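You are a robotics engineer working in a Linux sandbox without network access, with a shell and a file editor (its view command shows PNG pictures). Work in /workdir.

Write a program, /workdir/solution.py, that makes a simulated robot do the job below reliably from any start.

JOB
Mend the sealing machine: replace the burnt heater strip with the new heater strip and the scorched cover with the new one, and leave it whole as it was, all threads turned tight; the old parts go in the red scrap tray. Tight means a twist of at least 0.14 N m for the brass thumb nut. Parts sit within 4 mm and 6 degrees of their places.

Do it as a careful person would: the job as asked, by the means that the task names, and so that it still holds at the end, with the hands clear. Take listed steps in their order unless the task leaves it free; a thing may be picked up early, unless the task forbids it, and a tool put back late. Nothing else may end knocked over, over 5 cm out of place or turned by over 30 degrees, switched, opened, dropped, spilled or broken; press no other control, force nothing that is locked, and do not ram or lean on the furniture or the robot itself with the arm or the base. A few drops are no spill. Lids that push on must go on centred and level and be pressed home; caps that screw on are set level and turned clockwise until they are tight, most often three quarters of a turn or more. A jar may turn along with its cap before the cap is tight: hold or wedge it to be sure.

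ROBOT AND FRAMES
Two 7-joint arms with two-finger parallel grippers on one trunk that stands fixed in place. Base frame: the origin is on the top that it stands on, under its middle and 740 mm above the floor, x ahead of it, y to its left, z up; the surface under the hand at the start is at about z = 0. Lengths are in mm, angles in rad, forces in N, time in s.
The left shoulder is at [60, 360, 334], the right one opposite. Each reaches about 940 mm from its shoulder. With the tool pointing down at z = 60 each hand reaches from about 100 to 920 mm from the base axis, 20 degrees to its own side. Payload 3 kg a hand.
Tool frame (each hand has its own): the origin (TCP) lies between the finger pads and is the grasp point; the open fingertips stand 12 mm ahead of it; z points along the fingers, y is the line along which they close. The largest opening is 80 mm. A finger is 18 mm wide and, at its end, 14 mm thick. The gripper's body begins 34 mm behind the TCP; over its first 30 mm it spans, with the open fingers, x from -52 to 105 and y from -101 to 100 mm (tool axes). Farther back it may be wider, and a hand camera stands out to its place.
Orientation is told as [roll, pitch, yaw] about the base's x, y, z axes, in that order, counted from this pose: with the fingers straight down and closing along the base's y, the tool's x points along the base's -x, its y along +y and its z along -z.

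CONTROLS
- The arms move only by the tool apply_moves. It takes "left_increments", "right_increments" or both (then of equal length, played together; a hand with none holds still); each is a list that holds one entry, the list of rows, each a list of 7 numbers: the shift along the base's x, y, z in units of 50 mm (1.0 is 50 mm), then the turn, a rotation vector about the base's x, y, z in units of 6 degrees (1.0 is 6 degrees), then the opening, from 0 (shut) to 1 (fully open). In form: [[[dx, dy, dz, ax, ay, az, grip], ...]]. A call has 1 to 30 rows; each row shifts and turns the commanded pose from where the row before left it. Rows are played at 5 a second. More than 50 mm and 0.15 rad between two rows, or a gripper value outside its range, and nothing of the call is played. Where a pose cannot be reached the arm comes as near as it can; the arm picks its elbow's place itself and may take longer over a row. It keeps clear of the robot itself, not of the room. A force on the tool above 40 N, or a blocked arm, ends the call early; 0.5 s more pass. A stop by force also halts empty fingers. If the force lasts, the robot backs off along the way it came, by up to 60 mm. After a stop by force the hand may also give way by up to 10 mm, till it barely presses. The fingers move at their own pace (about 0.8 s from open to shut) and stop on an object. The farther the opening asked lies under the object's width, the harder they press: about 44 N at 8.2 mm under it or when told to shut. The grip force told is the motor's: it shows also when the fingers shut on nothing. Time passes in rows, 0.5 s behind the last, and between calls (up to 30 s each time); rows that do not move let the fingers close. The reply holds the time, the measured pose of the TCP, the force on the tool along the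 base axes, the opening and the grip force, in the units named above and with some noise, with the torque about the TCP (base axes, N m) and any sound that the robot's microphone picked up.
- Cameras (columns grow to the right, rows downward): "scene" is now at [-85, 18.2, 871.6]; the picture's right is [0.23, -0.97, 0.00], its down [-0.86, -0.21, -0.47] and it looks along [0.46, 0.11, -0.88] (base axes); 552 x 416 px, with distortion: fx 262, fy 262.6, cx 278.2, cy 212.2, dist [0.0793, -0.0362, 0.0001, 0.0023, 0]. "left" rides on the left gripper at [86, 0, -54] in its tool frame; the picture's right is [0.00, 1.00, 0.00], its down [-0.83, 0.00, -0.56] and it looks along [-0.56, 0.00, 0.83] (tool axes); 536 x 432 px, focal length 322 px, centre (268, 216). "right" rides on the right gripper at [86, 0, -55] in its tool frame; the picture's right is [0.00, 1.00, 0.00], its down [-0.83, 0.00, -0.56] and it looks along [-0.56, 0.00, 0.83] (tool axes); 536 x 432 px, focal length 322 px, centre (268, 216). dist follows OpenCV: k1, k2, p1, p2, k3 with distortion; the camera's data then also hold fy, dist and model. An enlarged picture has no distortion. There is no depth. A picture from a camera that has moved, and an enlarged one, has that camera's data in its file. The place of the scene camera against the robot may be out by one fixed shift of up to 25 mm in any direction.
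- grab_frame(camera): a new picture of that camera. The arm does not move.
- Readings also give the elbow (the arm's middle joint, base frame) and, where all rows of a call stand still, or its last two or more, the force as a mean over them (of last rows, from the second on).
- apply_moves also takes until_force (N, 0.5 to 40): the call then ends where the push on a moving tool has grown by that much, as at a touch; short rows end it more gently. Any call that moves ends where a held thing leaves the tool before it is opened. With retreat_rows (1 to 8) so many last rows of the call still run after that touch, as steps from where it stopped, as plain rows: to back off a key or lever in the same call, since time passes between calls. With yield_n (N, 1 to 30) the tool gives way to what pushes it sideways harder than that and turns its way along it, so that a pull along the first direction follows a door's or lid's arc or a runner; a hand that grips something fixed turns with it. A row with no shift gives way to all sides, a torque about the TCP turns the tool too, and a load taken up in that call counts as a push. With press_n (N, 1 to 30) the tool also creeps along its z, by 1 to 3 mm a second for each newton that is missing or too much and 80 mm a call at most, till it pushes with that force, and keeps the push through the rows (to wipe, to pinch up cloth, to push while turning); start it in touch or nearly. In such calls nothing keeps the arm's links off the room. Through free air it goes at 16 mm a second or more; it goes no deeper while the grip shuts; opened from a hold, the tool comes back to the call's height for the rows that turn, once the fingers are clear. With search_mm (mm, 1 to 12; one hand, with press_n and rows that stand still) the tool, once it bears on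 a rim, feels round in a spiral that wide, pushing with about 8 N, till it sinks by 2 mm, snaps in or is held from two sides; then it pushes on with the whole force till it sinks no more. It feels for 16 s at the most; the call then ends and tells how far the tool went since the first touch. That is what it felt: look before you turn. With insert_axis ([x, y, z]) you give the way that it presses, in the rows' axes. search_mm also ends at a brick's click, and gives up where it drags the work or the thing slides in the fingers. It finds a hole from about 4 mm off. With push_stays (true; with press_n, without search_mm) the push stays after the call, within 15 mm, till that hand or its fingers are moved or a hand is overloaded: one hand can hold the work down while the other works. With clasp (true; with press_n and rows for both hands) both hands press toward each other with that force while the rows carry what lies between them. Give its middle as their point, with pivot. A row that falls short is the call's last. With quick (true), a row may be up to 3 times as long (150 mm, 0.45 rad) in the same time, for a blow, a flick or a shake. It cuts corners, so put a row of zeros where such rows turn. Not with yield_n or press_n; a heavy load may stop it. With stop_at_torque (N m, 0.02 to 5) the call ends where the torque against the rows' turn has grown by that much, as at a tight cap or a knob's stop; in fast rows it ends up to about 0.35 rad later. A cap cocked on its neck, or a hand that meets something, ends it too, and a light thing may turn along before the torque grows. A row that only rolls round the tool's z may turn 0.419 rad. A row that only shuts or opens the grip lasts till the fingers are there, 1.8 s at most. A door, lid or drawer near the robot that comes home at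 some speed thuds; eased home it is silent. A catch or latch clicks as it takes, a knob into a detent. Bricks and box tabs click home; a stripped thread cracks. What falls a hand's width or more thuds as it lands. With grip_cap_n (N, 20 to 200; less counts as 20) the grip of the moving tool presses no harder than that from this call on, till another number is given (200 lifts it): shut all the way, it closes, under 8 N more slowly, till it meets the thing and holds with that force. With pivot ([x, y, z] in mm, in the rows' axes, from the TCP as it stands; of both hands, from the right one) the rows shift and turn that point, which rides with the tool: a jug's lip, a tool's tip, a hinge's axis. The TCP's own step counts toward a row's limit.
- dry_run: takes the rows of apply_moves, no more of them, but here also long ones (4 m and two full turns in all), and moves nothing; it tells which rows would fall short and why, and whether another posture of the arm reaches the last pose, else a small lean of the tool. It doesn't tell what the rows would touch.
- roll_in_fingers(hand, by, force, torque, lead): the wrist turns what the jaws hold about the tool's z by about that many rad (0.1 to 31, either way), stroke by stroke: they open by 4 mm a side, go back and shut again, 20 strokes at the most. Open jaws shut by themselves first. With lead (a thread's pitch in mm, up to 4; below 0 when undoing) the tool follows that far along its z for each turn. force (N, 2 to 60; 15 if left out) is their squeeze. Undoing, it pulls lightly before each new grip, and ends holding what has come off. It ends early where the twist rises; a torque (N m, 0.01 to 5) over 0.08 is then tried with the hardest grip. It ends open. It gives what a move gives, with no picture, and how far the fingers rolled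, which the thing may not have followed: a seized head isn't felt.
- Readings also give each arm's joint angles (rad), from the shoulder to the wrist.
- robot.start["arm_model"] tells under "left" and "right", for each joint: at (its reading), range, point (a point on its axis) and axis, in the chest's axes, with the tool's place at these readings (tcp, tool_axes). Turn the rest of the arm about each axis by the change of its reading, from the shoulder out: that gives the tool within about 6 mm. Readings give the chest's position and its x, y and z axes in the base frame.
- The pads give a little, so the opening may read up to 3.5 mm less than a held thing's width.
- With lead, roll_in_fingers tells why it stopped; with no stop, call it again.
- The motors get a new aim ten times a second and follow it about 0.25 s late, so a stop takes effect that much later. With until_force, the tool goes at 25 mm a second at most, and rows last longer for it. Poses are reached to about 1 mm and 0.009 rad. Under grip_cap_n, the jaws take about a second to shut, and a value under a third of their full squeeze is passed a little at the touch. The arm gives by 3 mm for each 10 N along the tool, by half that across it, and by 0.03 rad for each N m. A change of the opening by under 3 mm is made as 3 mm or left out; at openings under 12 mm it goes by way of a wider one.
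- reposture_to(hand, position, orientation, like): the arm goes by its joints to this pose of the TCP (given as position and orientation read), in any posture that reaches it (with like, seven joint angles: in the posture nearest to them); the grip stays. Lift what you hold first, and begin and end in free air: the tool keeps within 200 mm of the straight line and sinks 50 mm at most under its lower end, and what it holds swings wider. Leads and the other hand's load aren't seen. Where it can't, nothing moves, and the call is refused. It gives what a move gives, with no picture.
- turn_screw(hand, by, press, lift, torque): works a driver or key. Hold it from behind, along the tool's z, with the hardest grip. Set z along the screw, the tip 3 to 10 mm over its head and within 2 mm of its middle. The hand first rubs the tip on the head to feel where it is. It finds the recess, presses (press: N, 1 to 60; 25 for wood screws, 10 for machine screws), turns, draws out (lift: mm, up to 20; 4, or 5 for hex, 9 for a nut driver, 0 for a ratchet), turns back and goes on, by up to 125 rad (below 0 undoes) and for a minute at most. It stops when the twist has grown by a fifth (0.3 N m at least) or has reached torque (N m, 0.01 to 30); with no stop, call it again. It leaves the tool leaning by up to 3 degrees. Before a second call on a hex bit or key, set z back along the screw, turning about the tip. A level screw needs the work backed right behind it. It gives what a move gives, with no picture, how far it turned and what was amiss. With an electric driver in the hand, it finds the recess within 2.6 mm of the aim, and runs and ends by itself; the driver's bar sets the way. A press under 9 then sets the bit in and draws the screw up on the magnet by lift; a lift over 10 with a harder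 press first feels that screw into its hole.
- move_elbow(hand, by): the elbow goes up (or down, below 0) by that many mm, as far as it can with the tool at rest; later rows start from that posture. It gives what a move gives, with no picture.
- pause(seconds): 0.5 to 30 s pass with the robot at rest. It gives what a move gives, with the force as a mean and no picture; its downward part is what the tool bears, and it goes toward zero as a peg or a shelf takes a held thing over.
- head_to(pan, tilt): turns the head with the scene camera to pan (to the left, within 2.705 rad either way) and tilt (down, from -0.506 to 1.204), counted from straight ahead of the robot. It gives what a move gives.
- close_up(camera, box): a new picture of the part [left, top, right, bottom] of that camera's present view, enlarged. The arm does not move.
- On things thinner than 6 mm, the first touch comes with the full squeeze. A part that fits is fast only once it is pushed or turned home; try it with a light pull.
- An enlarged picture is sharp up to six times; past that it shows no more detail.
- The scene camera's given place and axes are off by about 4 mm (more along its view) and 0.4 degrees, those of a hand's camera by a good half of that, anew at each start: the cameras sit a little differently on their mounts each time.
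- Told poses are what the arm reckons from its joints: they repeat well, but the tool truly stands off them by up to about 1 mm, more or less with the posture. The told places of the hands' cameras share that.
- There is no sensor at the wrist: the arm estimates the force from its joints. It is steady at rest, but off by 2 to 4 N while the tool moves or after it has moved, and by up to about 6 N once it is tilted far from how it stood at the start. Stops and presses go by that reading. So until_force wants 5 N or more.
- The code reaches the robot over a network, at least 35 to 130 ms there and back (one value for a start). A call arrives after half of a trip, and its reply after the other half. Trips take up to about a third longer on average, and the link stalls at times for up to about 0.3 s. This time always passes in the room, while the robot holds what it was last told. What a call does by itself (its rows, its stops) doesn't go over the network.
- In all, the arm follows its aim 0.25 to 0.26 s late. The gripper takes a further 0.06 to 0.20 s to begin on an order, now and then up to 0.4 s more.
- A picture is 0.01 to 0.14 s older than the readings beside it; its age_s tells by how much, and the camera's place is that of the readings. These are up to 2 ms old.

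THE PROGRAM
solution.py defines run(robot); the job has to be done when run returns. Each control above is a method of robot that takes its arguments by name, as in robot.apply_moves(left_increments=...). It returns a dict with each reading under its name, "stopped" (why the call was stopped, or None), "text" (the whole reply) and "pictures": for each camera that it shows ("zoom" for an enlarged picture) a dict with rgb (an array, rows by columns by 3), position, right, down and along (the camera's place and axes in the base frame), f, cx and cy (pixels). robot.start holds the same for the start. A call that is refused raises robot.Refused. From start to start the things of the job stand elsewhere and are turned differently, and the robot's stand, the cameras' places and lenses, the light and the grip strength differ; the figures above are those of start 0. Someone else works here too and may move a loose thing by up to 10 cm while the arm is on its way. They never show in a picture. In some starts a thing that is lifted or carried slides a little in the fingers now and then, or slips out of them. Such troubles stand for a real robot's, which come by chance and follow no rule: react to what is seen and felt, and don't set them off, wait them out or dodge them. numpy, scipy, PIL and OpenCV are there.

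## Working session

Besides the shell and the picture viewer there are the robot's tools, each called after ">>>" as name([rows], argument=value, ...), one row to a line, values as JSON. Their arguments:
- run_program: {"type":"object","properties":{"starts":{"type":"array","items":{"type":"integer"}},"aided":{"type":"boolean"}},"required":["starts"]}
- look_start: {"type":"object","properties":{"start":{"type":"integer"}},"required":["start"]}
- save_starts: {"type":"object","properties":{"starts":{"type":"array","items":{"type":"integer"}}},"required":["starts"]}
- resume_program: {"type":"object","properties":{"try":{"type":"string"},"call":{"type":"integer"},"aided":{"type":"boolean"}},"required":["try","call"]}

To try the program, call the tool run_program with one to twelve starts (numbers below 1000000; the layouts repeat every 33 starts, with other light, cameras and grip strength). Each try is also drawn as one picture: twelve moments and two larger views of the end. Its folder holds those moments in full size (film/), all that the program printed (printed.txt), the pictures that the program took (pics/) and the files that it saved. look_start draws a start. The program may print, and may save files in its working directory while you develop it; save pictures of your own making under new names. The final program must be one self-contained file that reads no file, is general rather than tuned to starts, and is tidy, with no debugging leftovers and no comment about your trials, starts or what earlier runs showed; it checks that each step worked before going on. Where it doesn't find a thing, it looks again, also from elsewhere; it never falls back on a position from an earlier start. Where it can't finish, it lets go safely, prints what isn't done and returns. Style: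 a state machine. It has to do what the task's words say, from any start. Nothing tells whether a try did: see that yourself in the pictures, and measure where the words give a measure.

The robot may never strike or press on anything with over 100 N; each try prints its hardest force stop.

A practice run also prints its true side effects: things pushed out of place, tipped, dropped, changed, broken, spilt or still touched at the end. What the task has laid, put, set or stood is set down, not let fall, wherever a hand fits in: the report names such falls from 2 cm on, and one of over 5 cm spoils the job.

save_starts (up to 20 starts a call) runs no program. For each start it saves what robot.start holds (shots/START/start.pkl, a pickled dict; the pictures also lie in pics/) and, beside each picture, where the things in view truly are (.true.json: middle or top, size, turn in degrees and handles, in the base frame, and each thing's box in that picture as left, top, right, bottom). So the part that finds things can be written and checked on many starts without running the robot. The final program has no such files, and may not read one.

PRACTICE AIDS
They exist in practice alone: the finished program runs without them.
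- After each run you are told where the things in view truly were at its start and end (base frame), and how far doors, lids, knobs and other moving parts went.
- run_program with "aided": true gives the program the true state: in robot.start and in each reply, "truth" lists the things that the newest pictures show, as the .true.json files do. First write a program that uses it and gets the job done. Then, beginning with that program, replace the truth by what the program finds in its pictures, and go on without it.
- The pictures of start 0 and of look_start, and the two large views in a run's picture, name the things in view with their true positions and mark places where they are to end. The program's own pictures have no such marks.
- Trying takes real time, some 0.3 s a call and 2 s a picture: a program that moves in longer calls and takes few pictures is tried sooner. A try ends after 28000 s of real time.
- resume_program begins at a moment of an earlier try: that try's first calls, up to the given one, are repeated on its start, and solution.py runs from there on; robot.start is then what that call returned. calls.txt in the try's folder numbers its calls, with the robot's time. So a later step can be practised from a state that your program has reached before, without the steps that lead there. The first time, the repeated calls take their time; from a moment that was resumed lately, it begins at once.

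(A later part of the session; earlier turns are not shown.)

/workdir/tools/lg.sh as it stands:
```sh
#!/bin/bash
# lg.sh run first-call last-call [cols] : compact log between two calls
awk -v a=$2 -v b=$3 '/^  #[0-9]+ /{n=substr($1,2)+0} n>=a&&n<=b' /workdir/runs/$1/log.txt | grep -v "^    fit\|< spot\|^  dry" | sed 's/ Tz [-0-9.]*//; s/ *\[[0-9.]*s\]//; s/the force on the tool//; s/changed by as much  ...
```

>>> run_program(starts=[400,401,402,403,404,405,406,407,408,409,410,411], aided=true)

```text
start 400: the program ran to its end; ended at 886 s after 496 calls; force stops 0; side effects: none; picture: runs/054_start400/film.png
truly, at the start (base frame, mm): bar sealer middle [274.0, 157.0, 44.0], turned -90.0 degrees; new heater strip middle [331.0, 432.0, 21.0], turned 3.0 degrees; new cover middle [328.0, 494.0, 15.0], turned 3.0 degrees; clip frame middle [249.0, 157.0, 66.0], turned -90.0 degrees; brass thumb nut middle [249.0, 285.0, 74.0], turned -90.0 degrees; brass thumb nut middle [248.0, 29.0, 74.0], turned -90.0 degrees; burnt heater strip middle [249.0, 157.0, 65.0], turned -90.0 degrees; scorched cover middle [249.0, 157.0, 61.0], turned -90.0 degrees; red scrap tray top [264.0, -164.0, 6.0], turned -85.0 degrees; bar sealer arm middle [371.0, 156.0, 122.0], turned to 135.0 degrees (shut 0.0, open 135.0); sealer leaflet middle [544.0, 161.0, 133.0], turned -90.0 degrees; spares tray middle [329.0, 468.0, 9.0], turned -87.0 degrees; red scrap tray middle [264.0, -164.0, 12.0], turned -85.0 degrees
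truly, at the end (base frame, mm): bar sealer middle [273.0, 157.0, 44.0], turned -91.0 degrees; new heater strip middle [248.0, 158.0, 64.0], turned -91.0 degrees; new cover middle [328.0, 494.0, 15.0], turned 3.0 degrees; clip frame middle [461.0, -315.0, 12.0], turned -180.0 degrees; brass thumb nut middle [249.0, 285.0, 74.0], turned -160.0 degrees; brass thumb nut middle [247.0, 29.0, 74.0], turned 105.0 degrees; burnt heater strip middle [268.0, -194.0, 9.0], turned -175.0 degrees; scorched cover middle [263.0, -138.0, 15.0], turned -175.0 degrees; red scrap tray top [264.0, -164.0, 6.0], turned -85.0 degrees; red scrap tray middle [264.0, -164.0, 12.0], turned -85.0 degrees; bar sealer arm middle [370.0, 156.0, 122.0], turned to 135.0 degrees (shut 0.0, open 135.0); sealer leaflet middle [544.0, 161.0, 133.0], turned -90.0 degrees
truly, parts that move: bar sealer arm turns from 0 (shut) to 135 (open) degrees: 135 at the start, 135 to 135 on the way, 135 at the end
The sealer is mended.
t 886.0

start 401: the program ran to its end; ended at 939 s after 543 calls; force stops 1, the hardest at 40 N; side effects: none; picture: runs/054_start401/film.png
truly, at the start (base frame, mm): bar sealer middle [228.0, 122.0, 44.0], turned -93.0 degrees; new heater strip middle [281.0, 413.0, 21.0], turned 0.0 degrees; new cover middle [282.0, 475.0, 15.0], turned 0.0 degrees; clip frame middle [203.0, 123.0, 66.0], turned -93.0 degrees; brass thumb nut middle [210.0, 251.0, 74.0], turned -93.0 degrees; brass thumb nut middle [196.0, -5.0, 74.0], turned -93.0 degrees; burnt heater strip middle [203.0, 123.0, 65.0], turned -93.0 degrees; scorched cover middle [203.0, 123.0, 61.0], turned -93.0 degrees; red scrap tray top [225.0, -146.0, 6.0], turned -92.0 degrees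; sealer leaflet middle [500.0, 152.0, 133.0], turned -90.0 degrees; bar sealer arm middle [325.0, 116.0, 122.0], turned to 135.0 degrees (shut 0.0, open 135.0); spares tray middle [282.0, 449.0, 9.0], turned -90.0 degrees
truly, at the end (base frame, mm): bar sealer middle [226.0, 121.0, 44.0], turned -94.0 degrees; new heater strip middle [201.0, 122.0, 64.0], turned -94.0 degrees; new cover middle [282.0, 475.0, 15.0], turned 0.0 degrees; clip frame middle [460.0, -315.0, 12.0], turned -180.0 degrees; brass thumb nut middle [210.0, 250.0, 74.0], turned -55.0 degrees; brass thumb nut middle [193.0, -5.0, 74.0], turned -73.0 degrees; burnt heater strip middle [225.0, -176.0, 9.0], turned 178.0 degrees; scorched cover middle [285.0, -122.0, 15.0], turned 178.0 degrees; red scrap tray top [225.0, -146.0, 6.0], turned -92.0 degrees; red scrap tray middle [225.0, -146.0, 12.0], turned -92.0 degrees; bar sealer arm middle [323.0, 115.0, 122.0], turned to 135.0 degrees (shut 0.0, open 135.0); sealer leaflet middle [500.0, 152.0, 133.0], turned -90.0 degrees
truly, parts that move: bar sealer arm turns from 0 (shut) to 135 (open) degrees: 135 at the start, 135 to 135 on the way, 135 at the end
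frame_off: the clip frame has left the fingers.
right_nut_on: the hand was stopped while turning the right nut.
The sealer is mended.
t 939.3

start 402: the program ran to its end; ended at 826 s after 481 calls; force stops 0; side effects: none; picture: runs/054_start402/film.png
truly, at the start (base frame, mm): bar sealer middle [285.0, 133.0, 44.0], turned -94.0 degrees; new heater strip middle [289.0, 458.0, 21.0], turned 14.0 degrees; new cover middle [273.0, 518.0, 15.0], turned 14.0 degrees; clip frame middle [260.0, 135.0, 66.0], turned -94.0 degrees; brass thumb nut middle [269.0, 263.0, 74.0], turned -94.0 degrees; brass thumb nut middle [252.0, 7.0, 74.0], turned -94.0 degrees; burnt heater strip middle [260.0, 135.0, 65.0], turned -94.0 degrees; scorched cover middle [260.0, 135.0, 61.0], turned -94.0 degrees; red scrap tray top [283.0, -155.0, 6.0], turned -80.0 degrees; sealer leaflet middle [582.0, 176.0, 133.0], turned -90.0 degrees; bar sealer arm middle [382.0, 127.0, 122.0], turned to 135.0 degrees (shut 0.0, open 135.0); spares tray middle [280.0, 493.0, 9.0], turned -76.0 degrees
truly, at the end (base frame, mm): bar sealer middle [284.0, 133.0, 44.0], turned -93.0 degrees; new heater strip middle [259.0, 134.0, 64.0], turned -94.0 degrees; new cover middle [273.0, 518.0, 15.0], turned 14.0 degrees; clip frame middle [460.0, -316.0, 12.0], turned 180.0 degrees; brass thumb nut middle [267.0, 262.0, 74.0], turned -130.0 degrees; brass thumb nut middle [252.0, 7.0, 74.0], turned -129.0 degrees; burnt heater strip middle [289.0, -187.0, 9.0], turned -170.0 degrees; scorched cover middle [280.0, -132.0, 15.0], turned -170.0 degrees; red scrap tray top [283.0, -155.0, 6.0], turned -80.0 degrees; red scrap tray middle [283.0, -155.0, 12.0], turned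 -80.0 degrees; sealer leaflet middle [582.0, 176.0, 133.0], turned -90.0 degrees; bar sealer arm middle [381.0, 127.0, 122.0], turned to 135.0 degrees (shut 0.0, open 135.0)
truly, parts that move: bar sealer arm turns from 0 (shut) to 135 (open) degrees: 135 at the start, 135 to 135 on the way, 135 at the end
The sealer is mended.
t 825.6

start 403: the program ran to its end; ended at 909 s after 530 calls; force stops 0; side effects: none; picture: runs/054_start403/film.png
truly, at the start (base frame, mm): bar sealer middle [272.0, 152.0, 44.0], turned -91.0 degrees; new heater strip middle [360.0, 442.0, 21.0], turned -6.0 degrees; new cover middle [367.0, 504.0, 15.0], turned -6.0 degrees; clip frame middle [247.0, 152.0, 66.0], turned -91.0 degrees; brass thumb nut middle [248.0, 280.0, 74.0], turned -91.0 degrees; brass thumb nut middle [246.0, 24.0, 74.0], turned -91.0 degrees; burnt heater strip middle [247.0, 152.0, 65.0], turned -91.0 degrees; scorched cover middle [247.0, 152.0, 61.0], turned -91.0 degrees; red scrap tray top [247.0, -129.0, 6.0], turned -82.0 degrees; sealer leaflet middle [551.0, 154.0, 133.0], turned -89.0 degrees; bar sealer arm middle [369.0, 151.0, 122.0], turned to 135.0 degrees (shut 0.0, open 135.0); spares tray middle [364.0, 478.0, 9.0], turned -96.0 degrees
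truly, at the end (base frame, mm): bar sealer middle [271.0, 152.0, 44.0], turned -91.0 degrees; new heater strip middle [247.0, 152.0, 64.0], turned -91.0 degrees; new cover middle [367.0, 504.0, 15.0], turned -6.0 degrees; clip frame middle [461.0, -279.0, 12.0], turned 179.0 degrees; brass thumb nut middle [248.0, 280.0, 74.0], turned -176.0 degrees; brass thumb nut middle [245.0, 24.0, 74.0], turned -128.0 degrees; burnt heater strip middle [252.0, -161.0, 9.0], turned -172.0 degrees; scorched cover middle [216.0, -106.0, 15.0], turned -172.0 degrees; red scrap tray top [247.0, -129.0, 6.0], turned -82.0 degrees; red scrap tray middle [247.0, -129.0, 12.0], turned -82.0 degrees; bar sealer arm middle [369.0, 151.0, 122.0], turned to 135.0 degrees (shut 0.0, open 135.0); sealer leaflet middle [551.0, 154.0, 133.0], turned -89.0 degrees; spares tray middle [364.0, 478.0, 9.0], turned -96.0 degrees
truly, parts that move: bar sealer arm turns from 0 (shut) to 135 (open) degrees: 135 at the start, 135 to 135 on the way, 135 at the end
frame_off: the clip frame has left the fingers.
left_nut_off: the hand was stopped while turning the left nut.
The sealer is mended.
t 909.3

start 404: the program ran to its end; ended at 861 s after 522 calls; force stops 0; side effects: none; picture: runs/054_start404/film.png
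truly, at the start (base frame, mm): bar sealer middle [284.0, 114.0, 44.0], turned -94.0 degrees; new heater strip middle [287.0, 461.0, 21.0], turned 12.0 degrees; new cover middle [275.0, 522.0, 15.0], turned 12.0 degrees; clip frame middle [259.0, 115.0, 66.0], turned -94.0 degrees; brass thumb nut middle [267.0, 243.0, 74.0], turned -94.0 degrees; brass thumb nut middle [251.0, -13.0, 74.0], turned -94.0 degrees; burnt heater strip middle [259.0, 115.0, 65.0], turned -94.0 degrees; scorched cover middle [259.0, 115.0, 61.0], turned -94.0 degrees; red scrap tray top [253.0, -160.0, 6.0], turned -101.0 degrees; sealer leaflet middle [578.0, 159.0, 133.0], turned -89.0 degrees; bar sealer arm middle [380.0, 107.0, 122.0], turned to 135.0 degrees (shut 0.0, open 135.0); spares tray middle [280.0, 497.0, 9.0], turned -78.0 degrees
truly, at the end (base frame, mm): bar sealer middle [283.0, 113.0, 44.0], turned -94.0 degrees; new heater strip middle [258.0, 115.0, 64.0], turned -93.0 degrees; new cover middle [275.0, 522.0, 15.0], turned 12.0 degrees; clip frame middle [460.0, -361.0, 12.0], turned 180.0 degrees; brass thumb nut middle [266.0, 242.0, 74.0], turned 45.0 degrees; brass thumb nut middle [250.0, -13.0, 74.0], turned -175.0 degrees; burnt heater strip middle [249.0, -191.0, 9.0], turned 169.0 degrees; scorched cover middle [287.0, -138.0, 15.0], turned 169.0 degrees; red scrap tray top [253.0, -160.0, 6.0], turned -101.0 degrees; red scrap tray middle [253.0, -160.0, 12.0], turned -101.0 degrees; bar sealer arm middle [380.0, 107.0, 122.0], turned to 135.0 degrees (shut 0.0, open 135.0); sealer leaflet middle [578.0, 159.0, 133.0], turned -89.0 degrees
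truly, parts that move: bar sealer arm turns from 0 (shut) to 135 (open) degrees: 135 at the start, 135 to 135 on the way, 135 at the end
The sealer is mended.
t 861.4

start 405: the program ran to its end; ended at 956 s after 528 calls; force stops 0; side effects: none; picture: runs/054_start405/film.png
truly, at the start (base frame, mm): bar sealer middle [270.0, 158.0, 44.0], turned -90.0 degrees; new heater strip middle [265.0, 436.0, 21.0], turned -3.0 degrees; new cover middle [269.0, 498.0, 15.0], turned -3.0 degrees; clip frame middle [245.0, 158.0, 66.0], turned -90.0 degrees; brass thumb nut middle [245.0, 286.0, 74.0], turned -90.0 degrees; brass thumb nut middle [245.0, 30.0, 74.0], turned -90.0 degrees; burnt heater strip middle [245.0, 158.0, 65.0], turned -90.0 degrees; scorched cover middle [245.0, 158.0, 61.0], turned -90.0 degrees; red scrap tray top [239.0, -97.0, 6.0], turned -86.0 degrees; sealer leaflet middle [571.0, 151.0, 133.0], turned -91.0 degrees; bar sealer arm middle [367.0, 158.0, 122.0], turned to 135.0 degrees (shut 0.0, open 135.0); spares tray middle [267.0, 472.0, 9.0], turned -93.0 degrees; red scrap tray middle [239.0, -97.0, 12.0], turned -86.0 degrees
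truly, at the end (base frame, mm): bar sealer middle [269.0, 158.0, 44.0], turned -90.0 degrees; new heater strip middle [244.0, 158.0, 64.0], turned -90.0 degrees; new cover middle [269.0, 498.0, 15.0], turned -3.0 degrees; clip frame middle [460.0, -255.0, 12.0], turned -180.0 degrees; brass thumb nut middle [245.0, 286.0, 74.0], turned -83.0 degrees; brass thumb nut middle [244.0, 30.0, 74.0], turned -127.0 degrees; burnt heater strip middle [242.0, -128.0, 9.0], turned -176.0 degrees; scorched cover middle [181.0, -74.0, 15.0], turned -176.0 degrees; red scrap tray top [239.0, -97.0, 6.0], turned -86.0 degrees; red scrap tray middle [239.0, -97.0, 12.0], turned -86.0 degrees; bar sealer arm middle [366.0, 158.0, 122.0], turned to 135.0 degrees (shut 0.0, open 135.0); sealer leaflet middle [571.0, 151.0, 133.0], turned -91.0 degrees
truly, parts that move: bar sealer arm turns from 0 (shut) to 135 (open) degrees: 135 at the start, 135 to 135 on the way, 135 at the end
new_strip_on: the new strip has left the fingers.
The sealer is mended.
t 955.6

start 406: the program ran to its end; ended at 938 s after 581 calls; force stops 0; side effects: none; picture: runs/054_start406/film.png
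truly, at the start (base frame, mm): bar sealer middle [270.0, 158.0, 44.0], turned -90.0 degrees; new heater strip middle [322.0, 457.0, 21.0], turned 3.0 degrees; new cover middle [319.0, 519.0, 15.0], turned 3.0 degrees; clip frame middle [245.0, 158.0, 66.0], turned -90.0 degrees; brass thumb nut middle [245.0, 286.0, 74.0], turned -90.0 degrees; brass thumb nut middle [245.0, 30.0, 74.0], turned -90.0 degrees; burnt heater strip middle [245.0, 158.0, 65.0], turned -90.0 degrees; scorched cover middle [245.0, 158.0, 61.0], turned -90.0 degrees; red scrap tray top [266.0, -155.0, 6.0], turned -90.0 degrees; sealer leaflet middle [520.0, 155.0, 133.0], turned -93.0 degrees; bar sealer arm middle [367.0, 158.0, 122.0], turned to 135.0 degrees (shut 0.0, open 135.0); spares tray middle [320.0, 493.0, 9.0], turned -87.0 degrees
truly, at the end (base frame, mm): bar sealer middle [269.0, 156.0, 44.0], turned -91.0 degrees; new heater strip middle [244.0, 156.0, 64.0], turned -91.0 degrees; new cover middle [319.0, 519.0, 15.0], turned 3.0 degrees; clip frame middle [461.0, -315.0, 12.0], turned 180.0 degrees; brass thumb nut middle [245.0, 285.0, 74.0], turned -82.0 degrees; brass thumb nut middle [243.0, 29.0, 74.0], turned 53.0 degrees; burnt heater strip middle [267.0, -186.0, 9.0], turned 179.0 degrees; scorched cover middle [268.0, -130.0, 15.0], turned 180.0 degrees; red scrap tray top [266.0, -155.0, 6.0], turned -90.0 degrees; red scrap tray middle [266.0, -155.0, 12.0], turned -90.0 degrees; bar sealer arm middle [366.0, 156.0, 122.0], turned to 135.0 degrees (shut 0.0, open 135.0); sealer leaflet middle [520.0, 155.0, 133.0], turned -93.0 degrees
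truly, parts that move: bar sealer arm turns from 0 (shut) to 135 (open) degrees: 135 at the start, 135 to 135 on the way, 135 at the end
The sealer is mended.
t 937.6

start 407: the program ran to its end; ended at 851 s after 479 calls; force stops 0; side effects: none; picture: runs/054_start407/film.png
truly, at the start (base frame, mm): bar sealer middle [287.0, 121.0, 44.0], turned -90.0 degrees; new heater strip middle [279.0, 439.0, 21.0], turned -8.0 degrees; new cover middle [287.0, 501.0, 15.0], turned -8.0 degrees; clip frame middle [262.0, 121.0, 66.0], turned -90.0 degrees; brass thumb nut middle [261.0, 249.0, 74.0], turned -90.0 degrees; brass thumb nut middle [262.0, -7.0, 74.0], turned -90.0 degrees; burnt heater strip middle [262.0, 121.0, 65.0], turned -90.0 degrees; scorched cover middle [262.0, 121.0, 61.0], turned -90.0 degrees; red scrap tray top [295.0, -156.0, 6.0], turned -85.0 degrees; sealer leaflet middle [538.0, 159.0, 133.0], turned -91.0 degrees; bar sealer arm middle [384.0, 122.0, 122.0], turned to 135.0 degrees (shut 0.0, open 135.0); spares tray middle [284.0, 475.0, 9.0], turned -98.0 degrees
truly, at the end (base frame, mm): bar sealer middle [287.0, 121.0, 44.0], turned -90.0 degrees; new heater strip middle [262.0, 121.0, 64.0], turned -90.0 degrees; new cover middle [287.0, 501.0, 15.0], turned -8.0 degrees; clip frame middle [460.0, -315.0, 12.0], turned 180.0 degrees; brass thumb nut middle [261.0, 249.0, 74.0], turned -123.0 degrees; brass thumb nut middle [262.0, -7.0, 74.0], turned -83.0 degrees; burnt heater strip middle [296.0, -187.0, 9.0], turned -175.0 degrees; scorched cover middle [350.0, -124.0, 15.0], turned -175.0 degrees; red scrap tray top [295.0, -156.0, 6.0], turned -85.0 degrees; red scrap tray middle [295.0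, -156.0, 12.0], turned -85.0 degrees; bar sealer arm middle [384.0, 121.0, 122.0], turned to 135.0 degrees (shut 0.0, open 135.0); sealer leaflet middle [538.0, 159.0, 133.0], turned -91.0 degrees
truly, parts that move: bar sealer arm turns from 0 (shut) to 135 (open) degrees: 135 at the start, 135 to 135 on the way, 135 at the end
The sealer is mended.
t 850.5

start 408: the program ran to its end; ended at 843 s after 483 calls; force stops 0; side effects: none; picture: runs/054_start408/film.png
truly, at the start (base frame, mm): bar sealer middle [270.0, 158.0, 44.0], turned -90.0 degrees; new heater strip middle [307.0, 433.0, 21.0], turned 5.0 degrees; new cover middle [301.0, 495.0, 15.0], turned 5.0 degrees; clip frame middle [245.0, 158.0, 66.0], turned -90.0 degrees; brass thumb nut middle [245.0, 286.0, 74.0], turned -90.0 degrees; brass thumb nut middle [245.0, 30.0, 74.0], turned -90.0 degrees; burnt heater strip middle [245.0, 158.0, 65.0], turned -90.0 degrees; scorched cover middle [245.0, 158.0, 61.0], turned -90.0 degrees; red scrap tray top [273.0, -139.0, 6.0], turned -77.0 degrees; bar sealer arm middle [367.0, 158.0, 122.0], turned to 135.0 degrees (shut 0.0, open 135.0); sealer leaflet middle [558.0, 150.0, 133.0], turned -89.0 degrees; spares tray middle [303.0, 469.0, 9.0], turned -85.0 degrees; red scrap tray middle [273.0, -139.0, 12.0], turned -77.0 degrees
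truly, at the end (base frame, mm): bar sealer middle [269.0, 158.0, 44.0], turned -90.0 degrees; new heater strip middle [244.0, 159.0, 64.0], turned -90.0 degrees; new cover middle [301.0, 495.0, 15.0], turned 5.0 degrees; clip frame middle [460.0, -286.0, 12.0], turned -180.0 degrees; brass thumb nut middle [245.0, 286.0, 74.0], turned -82.0 degrees; brass thumb nut middle [243.0, 30.0, 74.0], turned 47.0 degrees; burnt heater strip middle [281.0, -171.0, 9.0], turned -167.0 degrees; scorched cover middle [269.0, -115.0, 15.0], turned -167.0 degrees; red scrap tray top [273.0, -139.0, 6.0], turned -77.0 degrees; red scrap tray middle [273.0, -139.0, 12.0], turned -77.0 degrees; bar sealer arm middle [366.0, 157.0, 122.0], turned to 135.0 degrees (shut 0.0, open 135.0); sealer leaflet middle [558.0, 150.0, 133.0], turned -89.0 degrees
truly, parts that move: bar sealer arm turns from 0 (shut) to 135 (open) degrees: 135 at the start, 135 to 135 on the way, 135 at the end
The sealer is mended.
t 843.4

start 409: the program ran to its end; ended at 832 s after 473 calls; force stops 0; side effects: none; picture: runs/054_start409/film.png
truly, at the start (base frame, mm): bar sealer middle [290.0, 135.0, 44.0], turned -94.0 degrees; new heater strip middle [266.0, 462.0, 21.0], turned -17.0 degrees; new cover middle [284.0, 522.0, 15.0], turned -17.0 degrees; clip frame middle [265.0, 137.0, 66.0], turned -94.0 degrees; brass thumb nut middle [275.0, 265.0, 74.0], turned -94.0 degrees; brass thumb nut middle [256.0, 9.0, 74.0], turned -94.0 degrees; burnt heater strip middle [265.0, 137.0, 65.0], turned -94.0 degrees; scorched cover middle [265.0, 137.0, 61.0], turned -94.0 degrees; red scrap tray top [239.0, -157.0, 6.0], turned -99.0 degrees; sealer leaflet middle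 [526.0, 155.0, 133.0], turned -92.0 degrees; bar sealer arm middle [387.0, 128.0, 122.0], turned to 135.0 degrees (shut 0.0, open 135.0); spares tray middle [277.0, 497.0, 9.0], turned -107.0 degrees
truly, at the end (base frame, mm): bar sealer middle [290.0, 135.0, 44.0], turned -94.0 degrees; new heater strip middle [264.0, 137.0, 64.0], turned -94.0 degrees; new cover middle [284.0, 522.0, 15.0], turned -17.0 degrees; clip frame middle [460.0, -346.0, 12.0], turned -180.0 degrees; brass thumb nut middle [273.0, 264.0, 74.0], turned -130.0 degrees; brass thumb nut middle [256.0, 9.0, 74.0], turned 50.0 degrees; burnt heater strip middle [242.0, -189.0, 9.0], turned 171.0 degrees; scorched cover middle [243.0, -132.0, 15.0], turned 171.0 degrees; red scrap tray top [239.0, -157.0, 6.0], turned -99.0 degrees; red scrap tray middle [239.0, -157.0, 12.0], turned -99.0 degrees; bar sealer arm middle [386.0, 128.0, 122.0], turned to 135.0 degrees (shut 0.0, open 135.0); sealer leaflet middle [526.0, 155.0, 133.0], turned -92.0 degrees
truly, parts that move: bar sealer arm turns from 0 (shut) to 135 (open) degrees: 135 at the start, 135 to 135 on the way, 135 at the end
The sealer is mended.
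t 832.4

start 410: the program ran to its end; ended at 874 s after 496 calls; force stops 0; side effects: none; picture: runs/054_start410/film.png
truly, at the start (base frame, mm): bar sealer middle [274.0, 140.0, 44.0], turned -91.0 degrees; new heater strip middle [326.0, 426.0, 21.0], turned 0.0 degrees; new cover middle [268.0, 482.0, 15.0], turned -176.0 degrees; clip frame middle [249.0, 140.0, 66.0], turned -91.0 degrees; brass thumb nut middle [251.0, 268.0, 74.0], turned -91.0 degrees; brass thumb nut middle [247.0, 12.0, 74.0], turned -91.0 degrees; burnt heater strip middle [249.0, 140.0, 65.0], turned -91.0 degrees; scorched cover middle [249.0, 140.0, 61.0], turned -91.0 degrees; red scrap tray top [248.0, -145.0, 6.0], turned -102.0 degrees; sealer leaflet middle [547.0, 156.0, 133.0], turned -93.0 degrees; bar sealer arm middle [371.0, 138.0, 122.0], turned to 135.0 degrees (shut 0.0, open 135.0); spares tray middle [326.0, 462.0, 9.0], turned -90.0 degrees
truly, at the end (base frame, mm): bar sealer middle [273.0, 140.0, 44.0], turned -91.0 degrees; new heater strip middle [248.0, 141.0, 64.0], turned -91.0 degrees; new cover middle [268.0, 482.0, 15.0], turned -176.0 degrees; clip frame middle [460.0, -344.0, 12.0], turned -180.0 degrees; brass thumb nut middle [249.0, 269.0, 74.0], turned 46.0 degrees; brass thumb nut middle [246.0, 13.0, 74.0], turned -128.0 degrees; burnt heater strip middle [242.0, -175.0, 9.0], turned 168.0 degrees; scorched cover middle [255.0, -120.0, 15.0], turned 168.0 degrees; red scrap tray top [248.0, -145.0, 6.0], turned -102.0 degrees; red scrap tray middle [248.0, -145.0, 12.0], turned -102.0 degrees; sealer leaflet middle [547.0, 156.0, 133.0], turned -93.0 degrees; bar sealer arm middle [370.0, 139.0, 122.0],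 turned to 135.0 degrees (shut 0.0, open 135.0)
truly, parts that move: bar sealer arm turns from 0 (shut) to 135 (open) degrees: 135 at the start, 135 to 135 on the way, 135 at the end
The sealer is mended.
t 873.6

start 411: the program ran to its end; ended at 837 s after 500 calls; force stops 0; side effects: none; picture: runs/054_start411/film.png
truly, at the start (base frame, mm): bar sealer middle [280.0, 153.0, 44.0], turned -92.0 degrees; new heater strip middle [314.0, 452.0, 21.0], turned -4.0 degrees; new cover middle [319.0, 513.0, 15.0], turned -4.0 degrees; clip frame middle [255.0, 154.0, 66.0], turned -92.0 degrees; brass thumb nut middle [258.0, 282.0, 74.0], turned -92.0 degrees; brass thumb nut middle [251.0, 26.0, 74.0], turned -92.0 degrees; burnt heater strip middle [255.0, 154.0, 65.0], turned -92.0 degrees; scorched cover middle [255.0, 154.0, 61.0], turned -92.0 degrees; red scrap tray top [254.0, -141.0, 6.0], turned -94.0 degrees; sealer leaflet middle [543.0, 157.0, 133.0], turned -87.0 degrees; bar sealer arm middle [377.0, 151.0, 122.0], turned to 135.0 degrees (shut 0.0, open 135.0); spares tray middle [317.0, 487.0, 9.0], turned -94.0 degrees
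truly, at the end (base frame, mm): bar sealer middle [279.0, 153.0, 44.0], turned -92.0 degrees; new heater strip middle [254.0, 154.0, 64.0], turned -91.0 degrees; new cover middle [319.0, 513.0, 15.0], turned -4.0 degrees; clip frame middle [461.0, -315.0, 12.0], turned -180.0 degrees; brass thumb nut middle [258.0, 282.0, 74.0], turned 52.0 degrees; brass thumb nut middle [251.0, 26.0, 74.0], turned -126.0 degrees; burnt heater strip middle [251.0, -173.0, 9.0], turned 176.0 degrees; scorched cover middle [257.0, -116.0, 15.0], turned 176.0 degrees; red scrap tray top [254.0, -141.0, 6.0], turned -94.0 degrees; red scrap tray middle [254.0, -141.0, 12.0], turned -94.0 degrees; bar sealer arm middle [376.0, 151.0, 122.0], turned to 135.0 degrees (shut 0.0, open 135.0); sealer leaflet middle [543.0, 157.0, 133.0], turned -87.0 degrees
truly, parts that move: bar sealer arm turns from 0 (shut) to 135 (open) degrees: 135 at the start, 135 to 135 on the way, 135 at the end
The sealer is mended.
t 837.0
```

```bash
cd /workdir
tools/lg.sh 054_start401 414 440 260; grep -h "passed its limit" runs/04[1-9]*/log.txt runs/054*/log.txt | wc -l; for d in runs/04[25678]* runs/054*; do awk -v d=$(basename $d) '/== STATE/{s=$3} /passed its limit/{print d, s, $1, $5, $6,$7,$8,$9,$10,$11,$12,$13,$14,$15; match($0,/stopped in row [0-9]+/); print "      ", substr($0,RSTART,RLENGTH)}' $d/log.txt | paste - - ; done
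```

```text
#415 745.3 R apply n7 [196.3, -3.9, 112.7] [27.2  0.2 -0.1] F [-0.9, -1.2, -0.3] w 20.8 q [0.9 0.3 0.7]   
#417 748.6 R apply n13 [196.2, -3.8, 112.6] [106.9   0.4  -0. ] F [0.6, 0.9, 2.5] w 20.8 q [ 0.9  0.3 -0.7]   
< sight_stud right nut  -> None
#419 751.1 R apply n9 [196.7, -3.0, 98.5] [67.3  0.1  0.1] F [-1.3, -0.6, 1.5] w 20.8 q [0.9 0.3 0.1]   
#420 752.5 R apply n4 [196.4, -3.2, 98.3] [66.8 -0.3 -0.2] F [-1.2, -0.3, 0.6] w 20.8 q [0.9 0.3 0.1]   
#421 757.0 R apply n25 [196.1, -3.6, 85.7] [66.8 -0.2 -0.1] F [-0.8, -1.2, -0.3] w 20.8 q [1.  0.2 0.1] {'until_force': 6} stopped in row 20 (right hand):  
< lower_onto    -> 0.38
#422 758.2 R apply n2 [197.2, -3.4, 85.6] [66.8 -0.2 -0.1] F [-0.3, -0.6, 1.3] w 28.8 q [1.  0.2 0.1]   
#423 759.1 R apply n2 [197.1, -3.6, 86.7] [66.8 -0.2 -0.1] F [-0.2, -0.3, 1.4] w 28.8 q [1.  0.2 0.1]   
#424 760.5 R apply n4 [197.1, -2.8, 87.4] [157.2  -0.1  -0.1] F [0.6, -0.6, 0.7] w 28.8 q [ 0.8  0.4 -1.4]   
#425 765.4 R apply n20 [196.8, -3.0, 86.3] [157.    0.1  -0.1] F [-1.5, -1.0, -0.5] w 29.5 q [ 0.8  0.4 -1.4]   
#426 771.1 R apply n20 [196.5, -2.8, 85.9] [156.8  -0.1   0. ] F [-0.7, -1.1, 1.0] w 28.8 q [ 0.8  0.4 -1.4]   
#427 776.1 R apply n20 [197.0, -3.1, 85.7] [157.1   0.   -0.1] F [-0.7, -2.0, -0.1] w 28.8 q [ 0.8  0.4 -1.4]   
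#428 781.0 R apply n20 [196.9, -2.7, 85.3] [156.8   0.    0.3] F [-0.9, -0.7, 0.0] w 28.8 q [ 0.8  0.4 -1.4]   
#429 786.0 R apply n20 [196.4, -2.8, 84.9] [157.2  -0.2   0.2] F [-0.1, 0.3, 1.7] w 28.8 q [ 0.8  0.4 -1.4]   
#430 791.0 R apply n20 [196.7, -3.5, 84.5] [157.1  -0.2   0.2] F [1.5, -0.4, -1.1] w 28.6 q [ 0.8  0.4 -1.4]   
#431 796.1 R apply n20 [196.4, -2.8, 84.0] [156.9   0.1   0.1] F [-0.3, 0.1, 1.5] w 28.8 q [ 0.8  0.4 -1.4]   
#432 801.2 R apply n20 [196.8, -3.5, 83.4] [156.8  -0.3  -0.1] F [-0.9, 0.3, 2.1] w 28.8 q [ 0.8  0.4 -1.4]   
#433 802.1 R apply n20 [196.0, -4.9, 83.3] [156.9  -0.3   0.2] F [-1.3, 0.2, 1.7] w 19.9 q [ 0.8  0.4 -1.4]  stopped in row 1 (right hand):  passed its limit at 40 N (the reading 
#434 803.2 R apply n2 [196.0, -4.9, 83.2] [156.8  -0.3   0.2] F [-0.8, -0.5, 1.2] w 28.8 q [ 0.8  0.4 -1.4]   
PRINT right_nut_on: the hand was stopped while turning the right nut.
== STATE regroup call 434 t 803.2
< route left   -> z420 (520.0 440.0 420.0 | 180.0 0.0 180.00)
#436 805.2 L apply n6 [520.2, 439.9, 420.5] [-0.1 -0.2  0.1] F [-2.0, 0.9, -0.3] w 80.0 q [ 0.9 -0.9  0.2]   
#437 805.9 L repos n0 [520.2, 439.9, 420.5] [-0.1 -0.2  0.1] F [-2.0, 1.1, -0.2] w 80.0 q [ 0.9 -0.9  0.2]   
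< route right   -> z350 (400.0 -250.0 350.0 | 180.0 0.0 180.00)
#439 812.2 R apply n28 [400.7, -250.9, 350.1] [ 0.   0.1 -0.1] F [-0.7, -0.8, 1.0] w 80.0 q [-0.   0.3  0.2]   
#440 813.5 R repos n0 [400.4, -249.7, 350.3] [ 0.   0.1 -0.1] F [-1.5, 0.0, 0.4] w 80.0 q [0.3 0.  0.3]   
== STATE right_nut_on call 440 t 813.5
== STATE right_nut_tight call 440 t 813.5
< route right   -> z350 (196.1 -4.1 113.0 | 180.0 0.0 -113.27)
10
042_start227 right_nut_on #357 n26 [244.9, 30.3, 86.2] [70.2 -0.1 -0.3] F [-0.1, -1.7, 1.1]	       stopped in row 20
045_start301 right_nut_on #380 n26 [247.4, 29.2, 86.0] [69.4 0. -0.2] F [0.8, -0.4, -0.6]	       stopped in row 20
046_start312 left_nut_on #281 n20 [256.2, 281.5, 81.3] [138.4 -0.5 0.1] F [-3.3, -1.4, -1.4]	       stopped in row 8
046_start315 right_nut_on #344 n25 [260.0, -32.8, 85.7] [71.4 -0.1 0.2] F [0.2, -0.4, -1.3]	       stopped in row 20
047_start327 frame_home #569 n8 [203.3, 155.7, 74.8] [91.4 0.1 0.2] F [-0.3, -0.6, 0.8]	       stopped in row 4
048_start335 right_nut_on #378 n26 [196.2, -5.8, 86.0] [66.7 0.3 0.1] F [0.4, -1.5, 0.6]	       stopped in row 21
054_start401 right_nut_on #433 n20 [196.0, -4.9, 83.3] [156.9 -0.3 0.2] F [-1.3, 0.2, 1.7]	       stopped in row 1
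```

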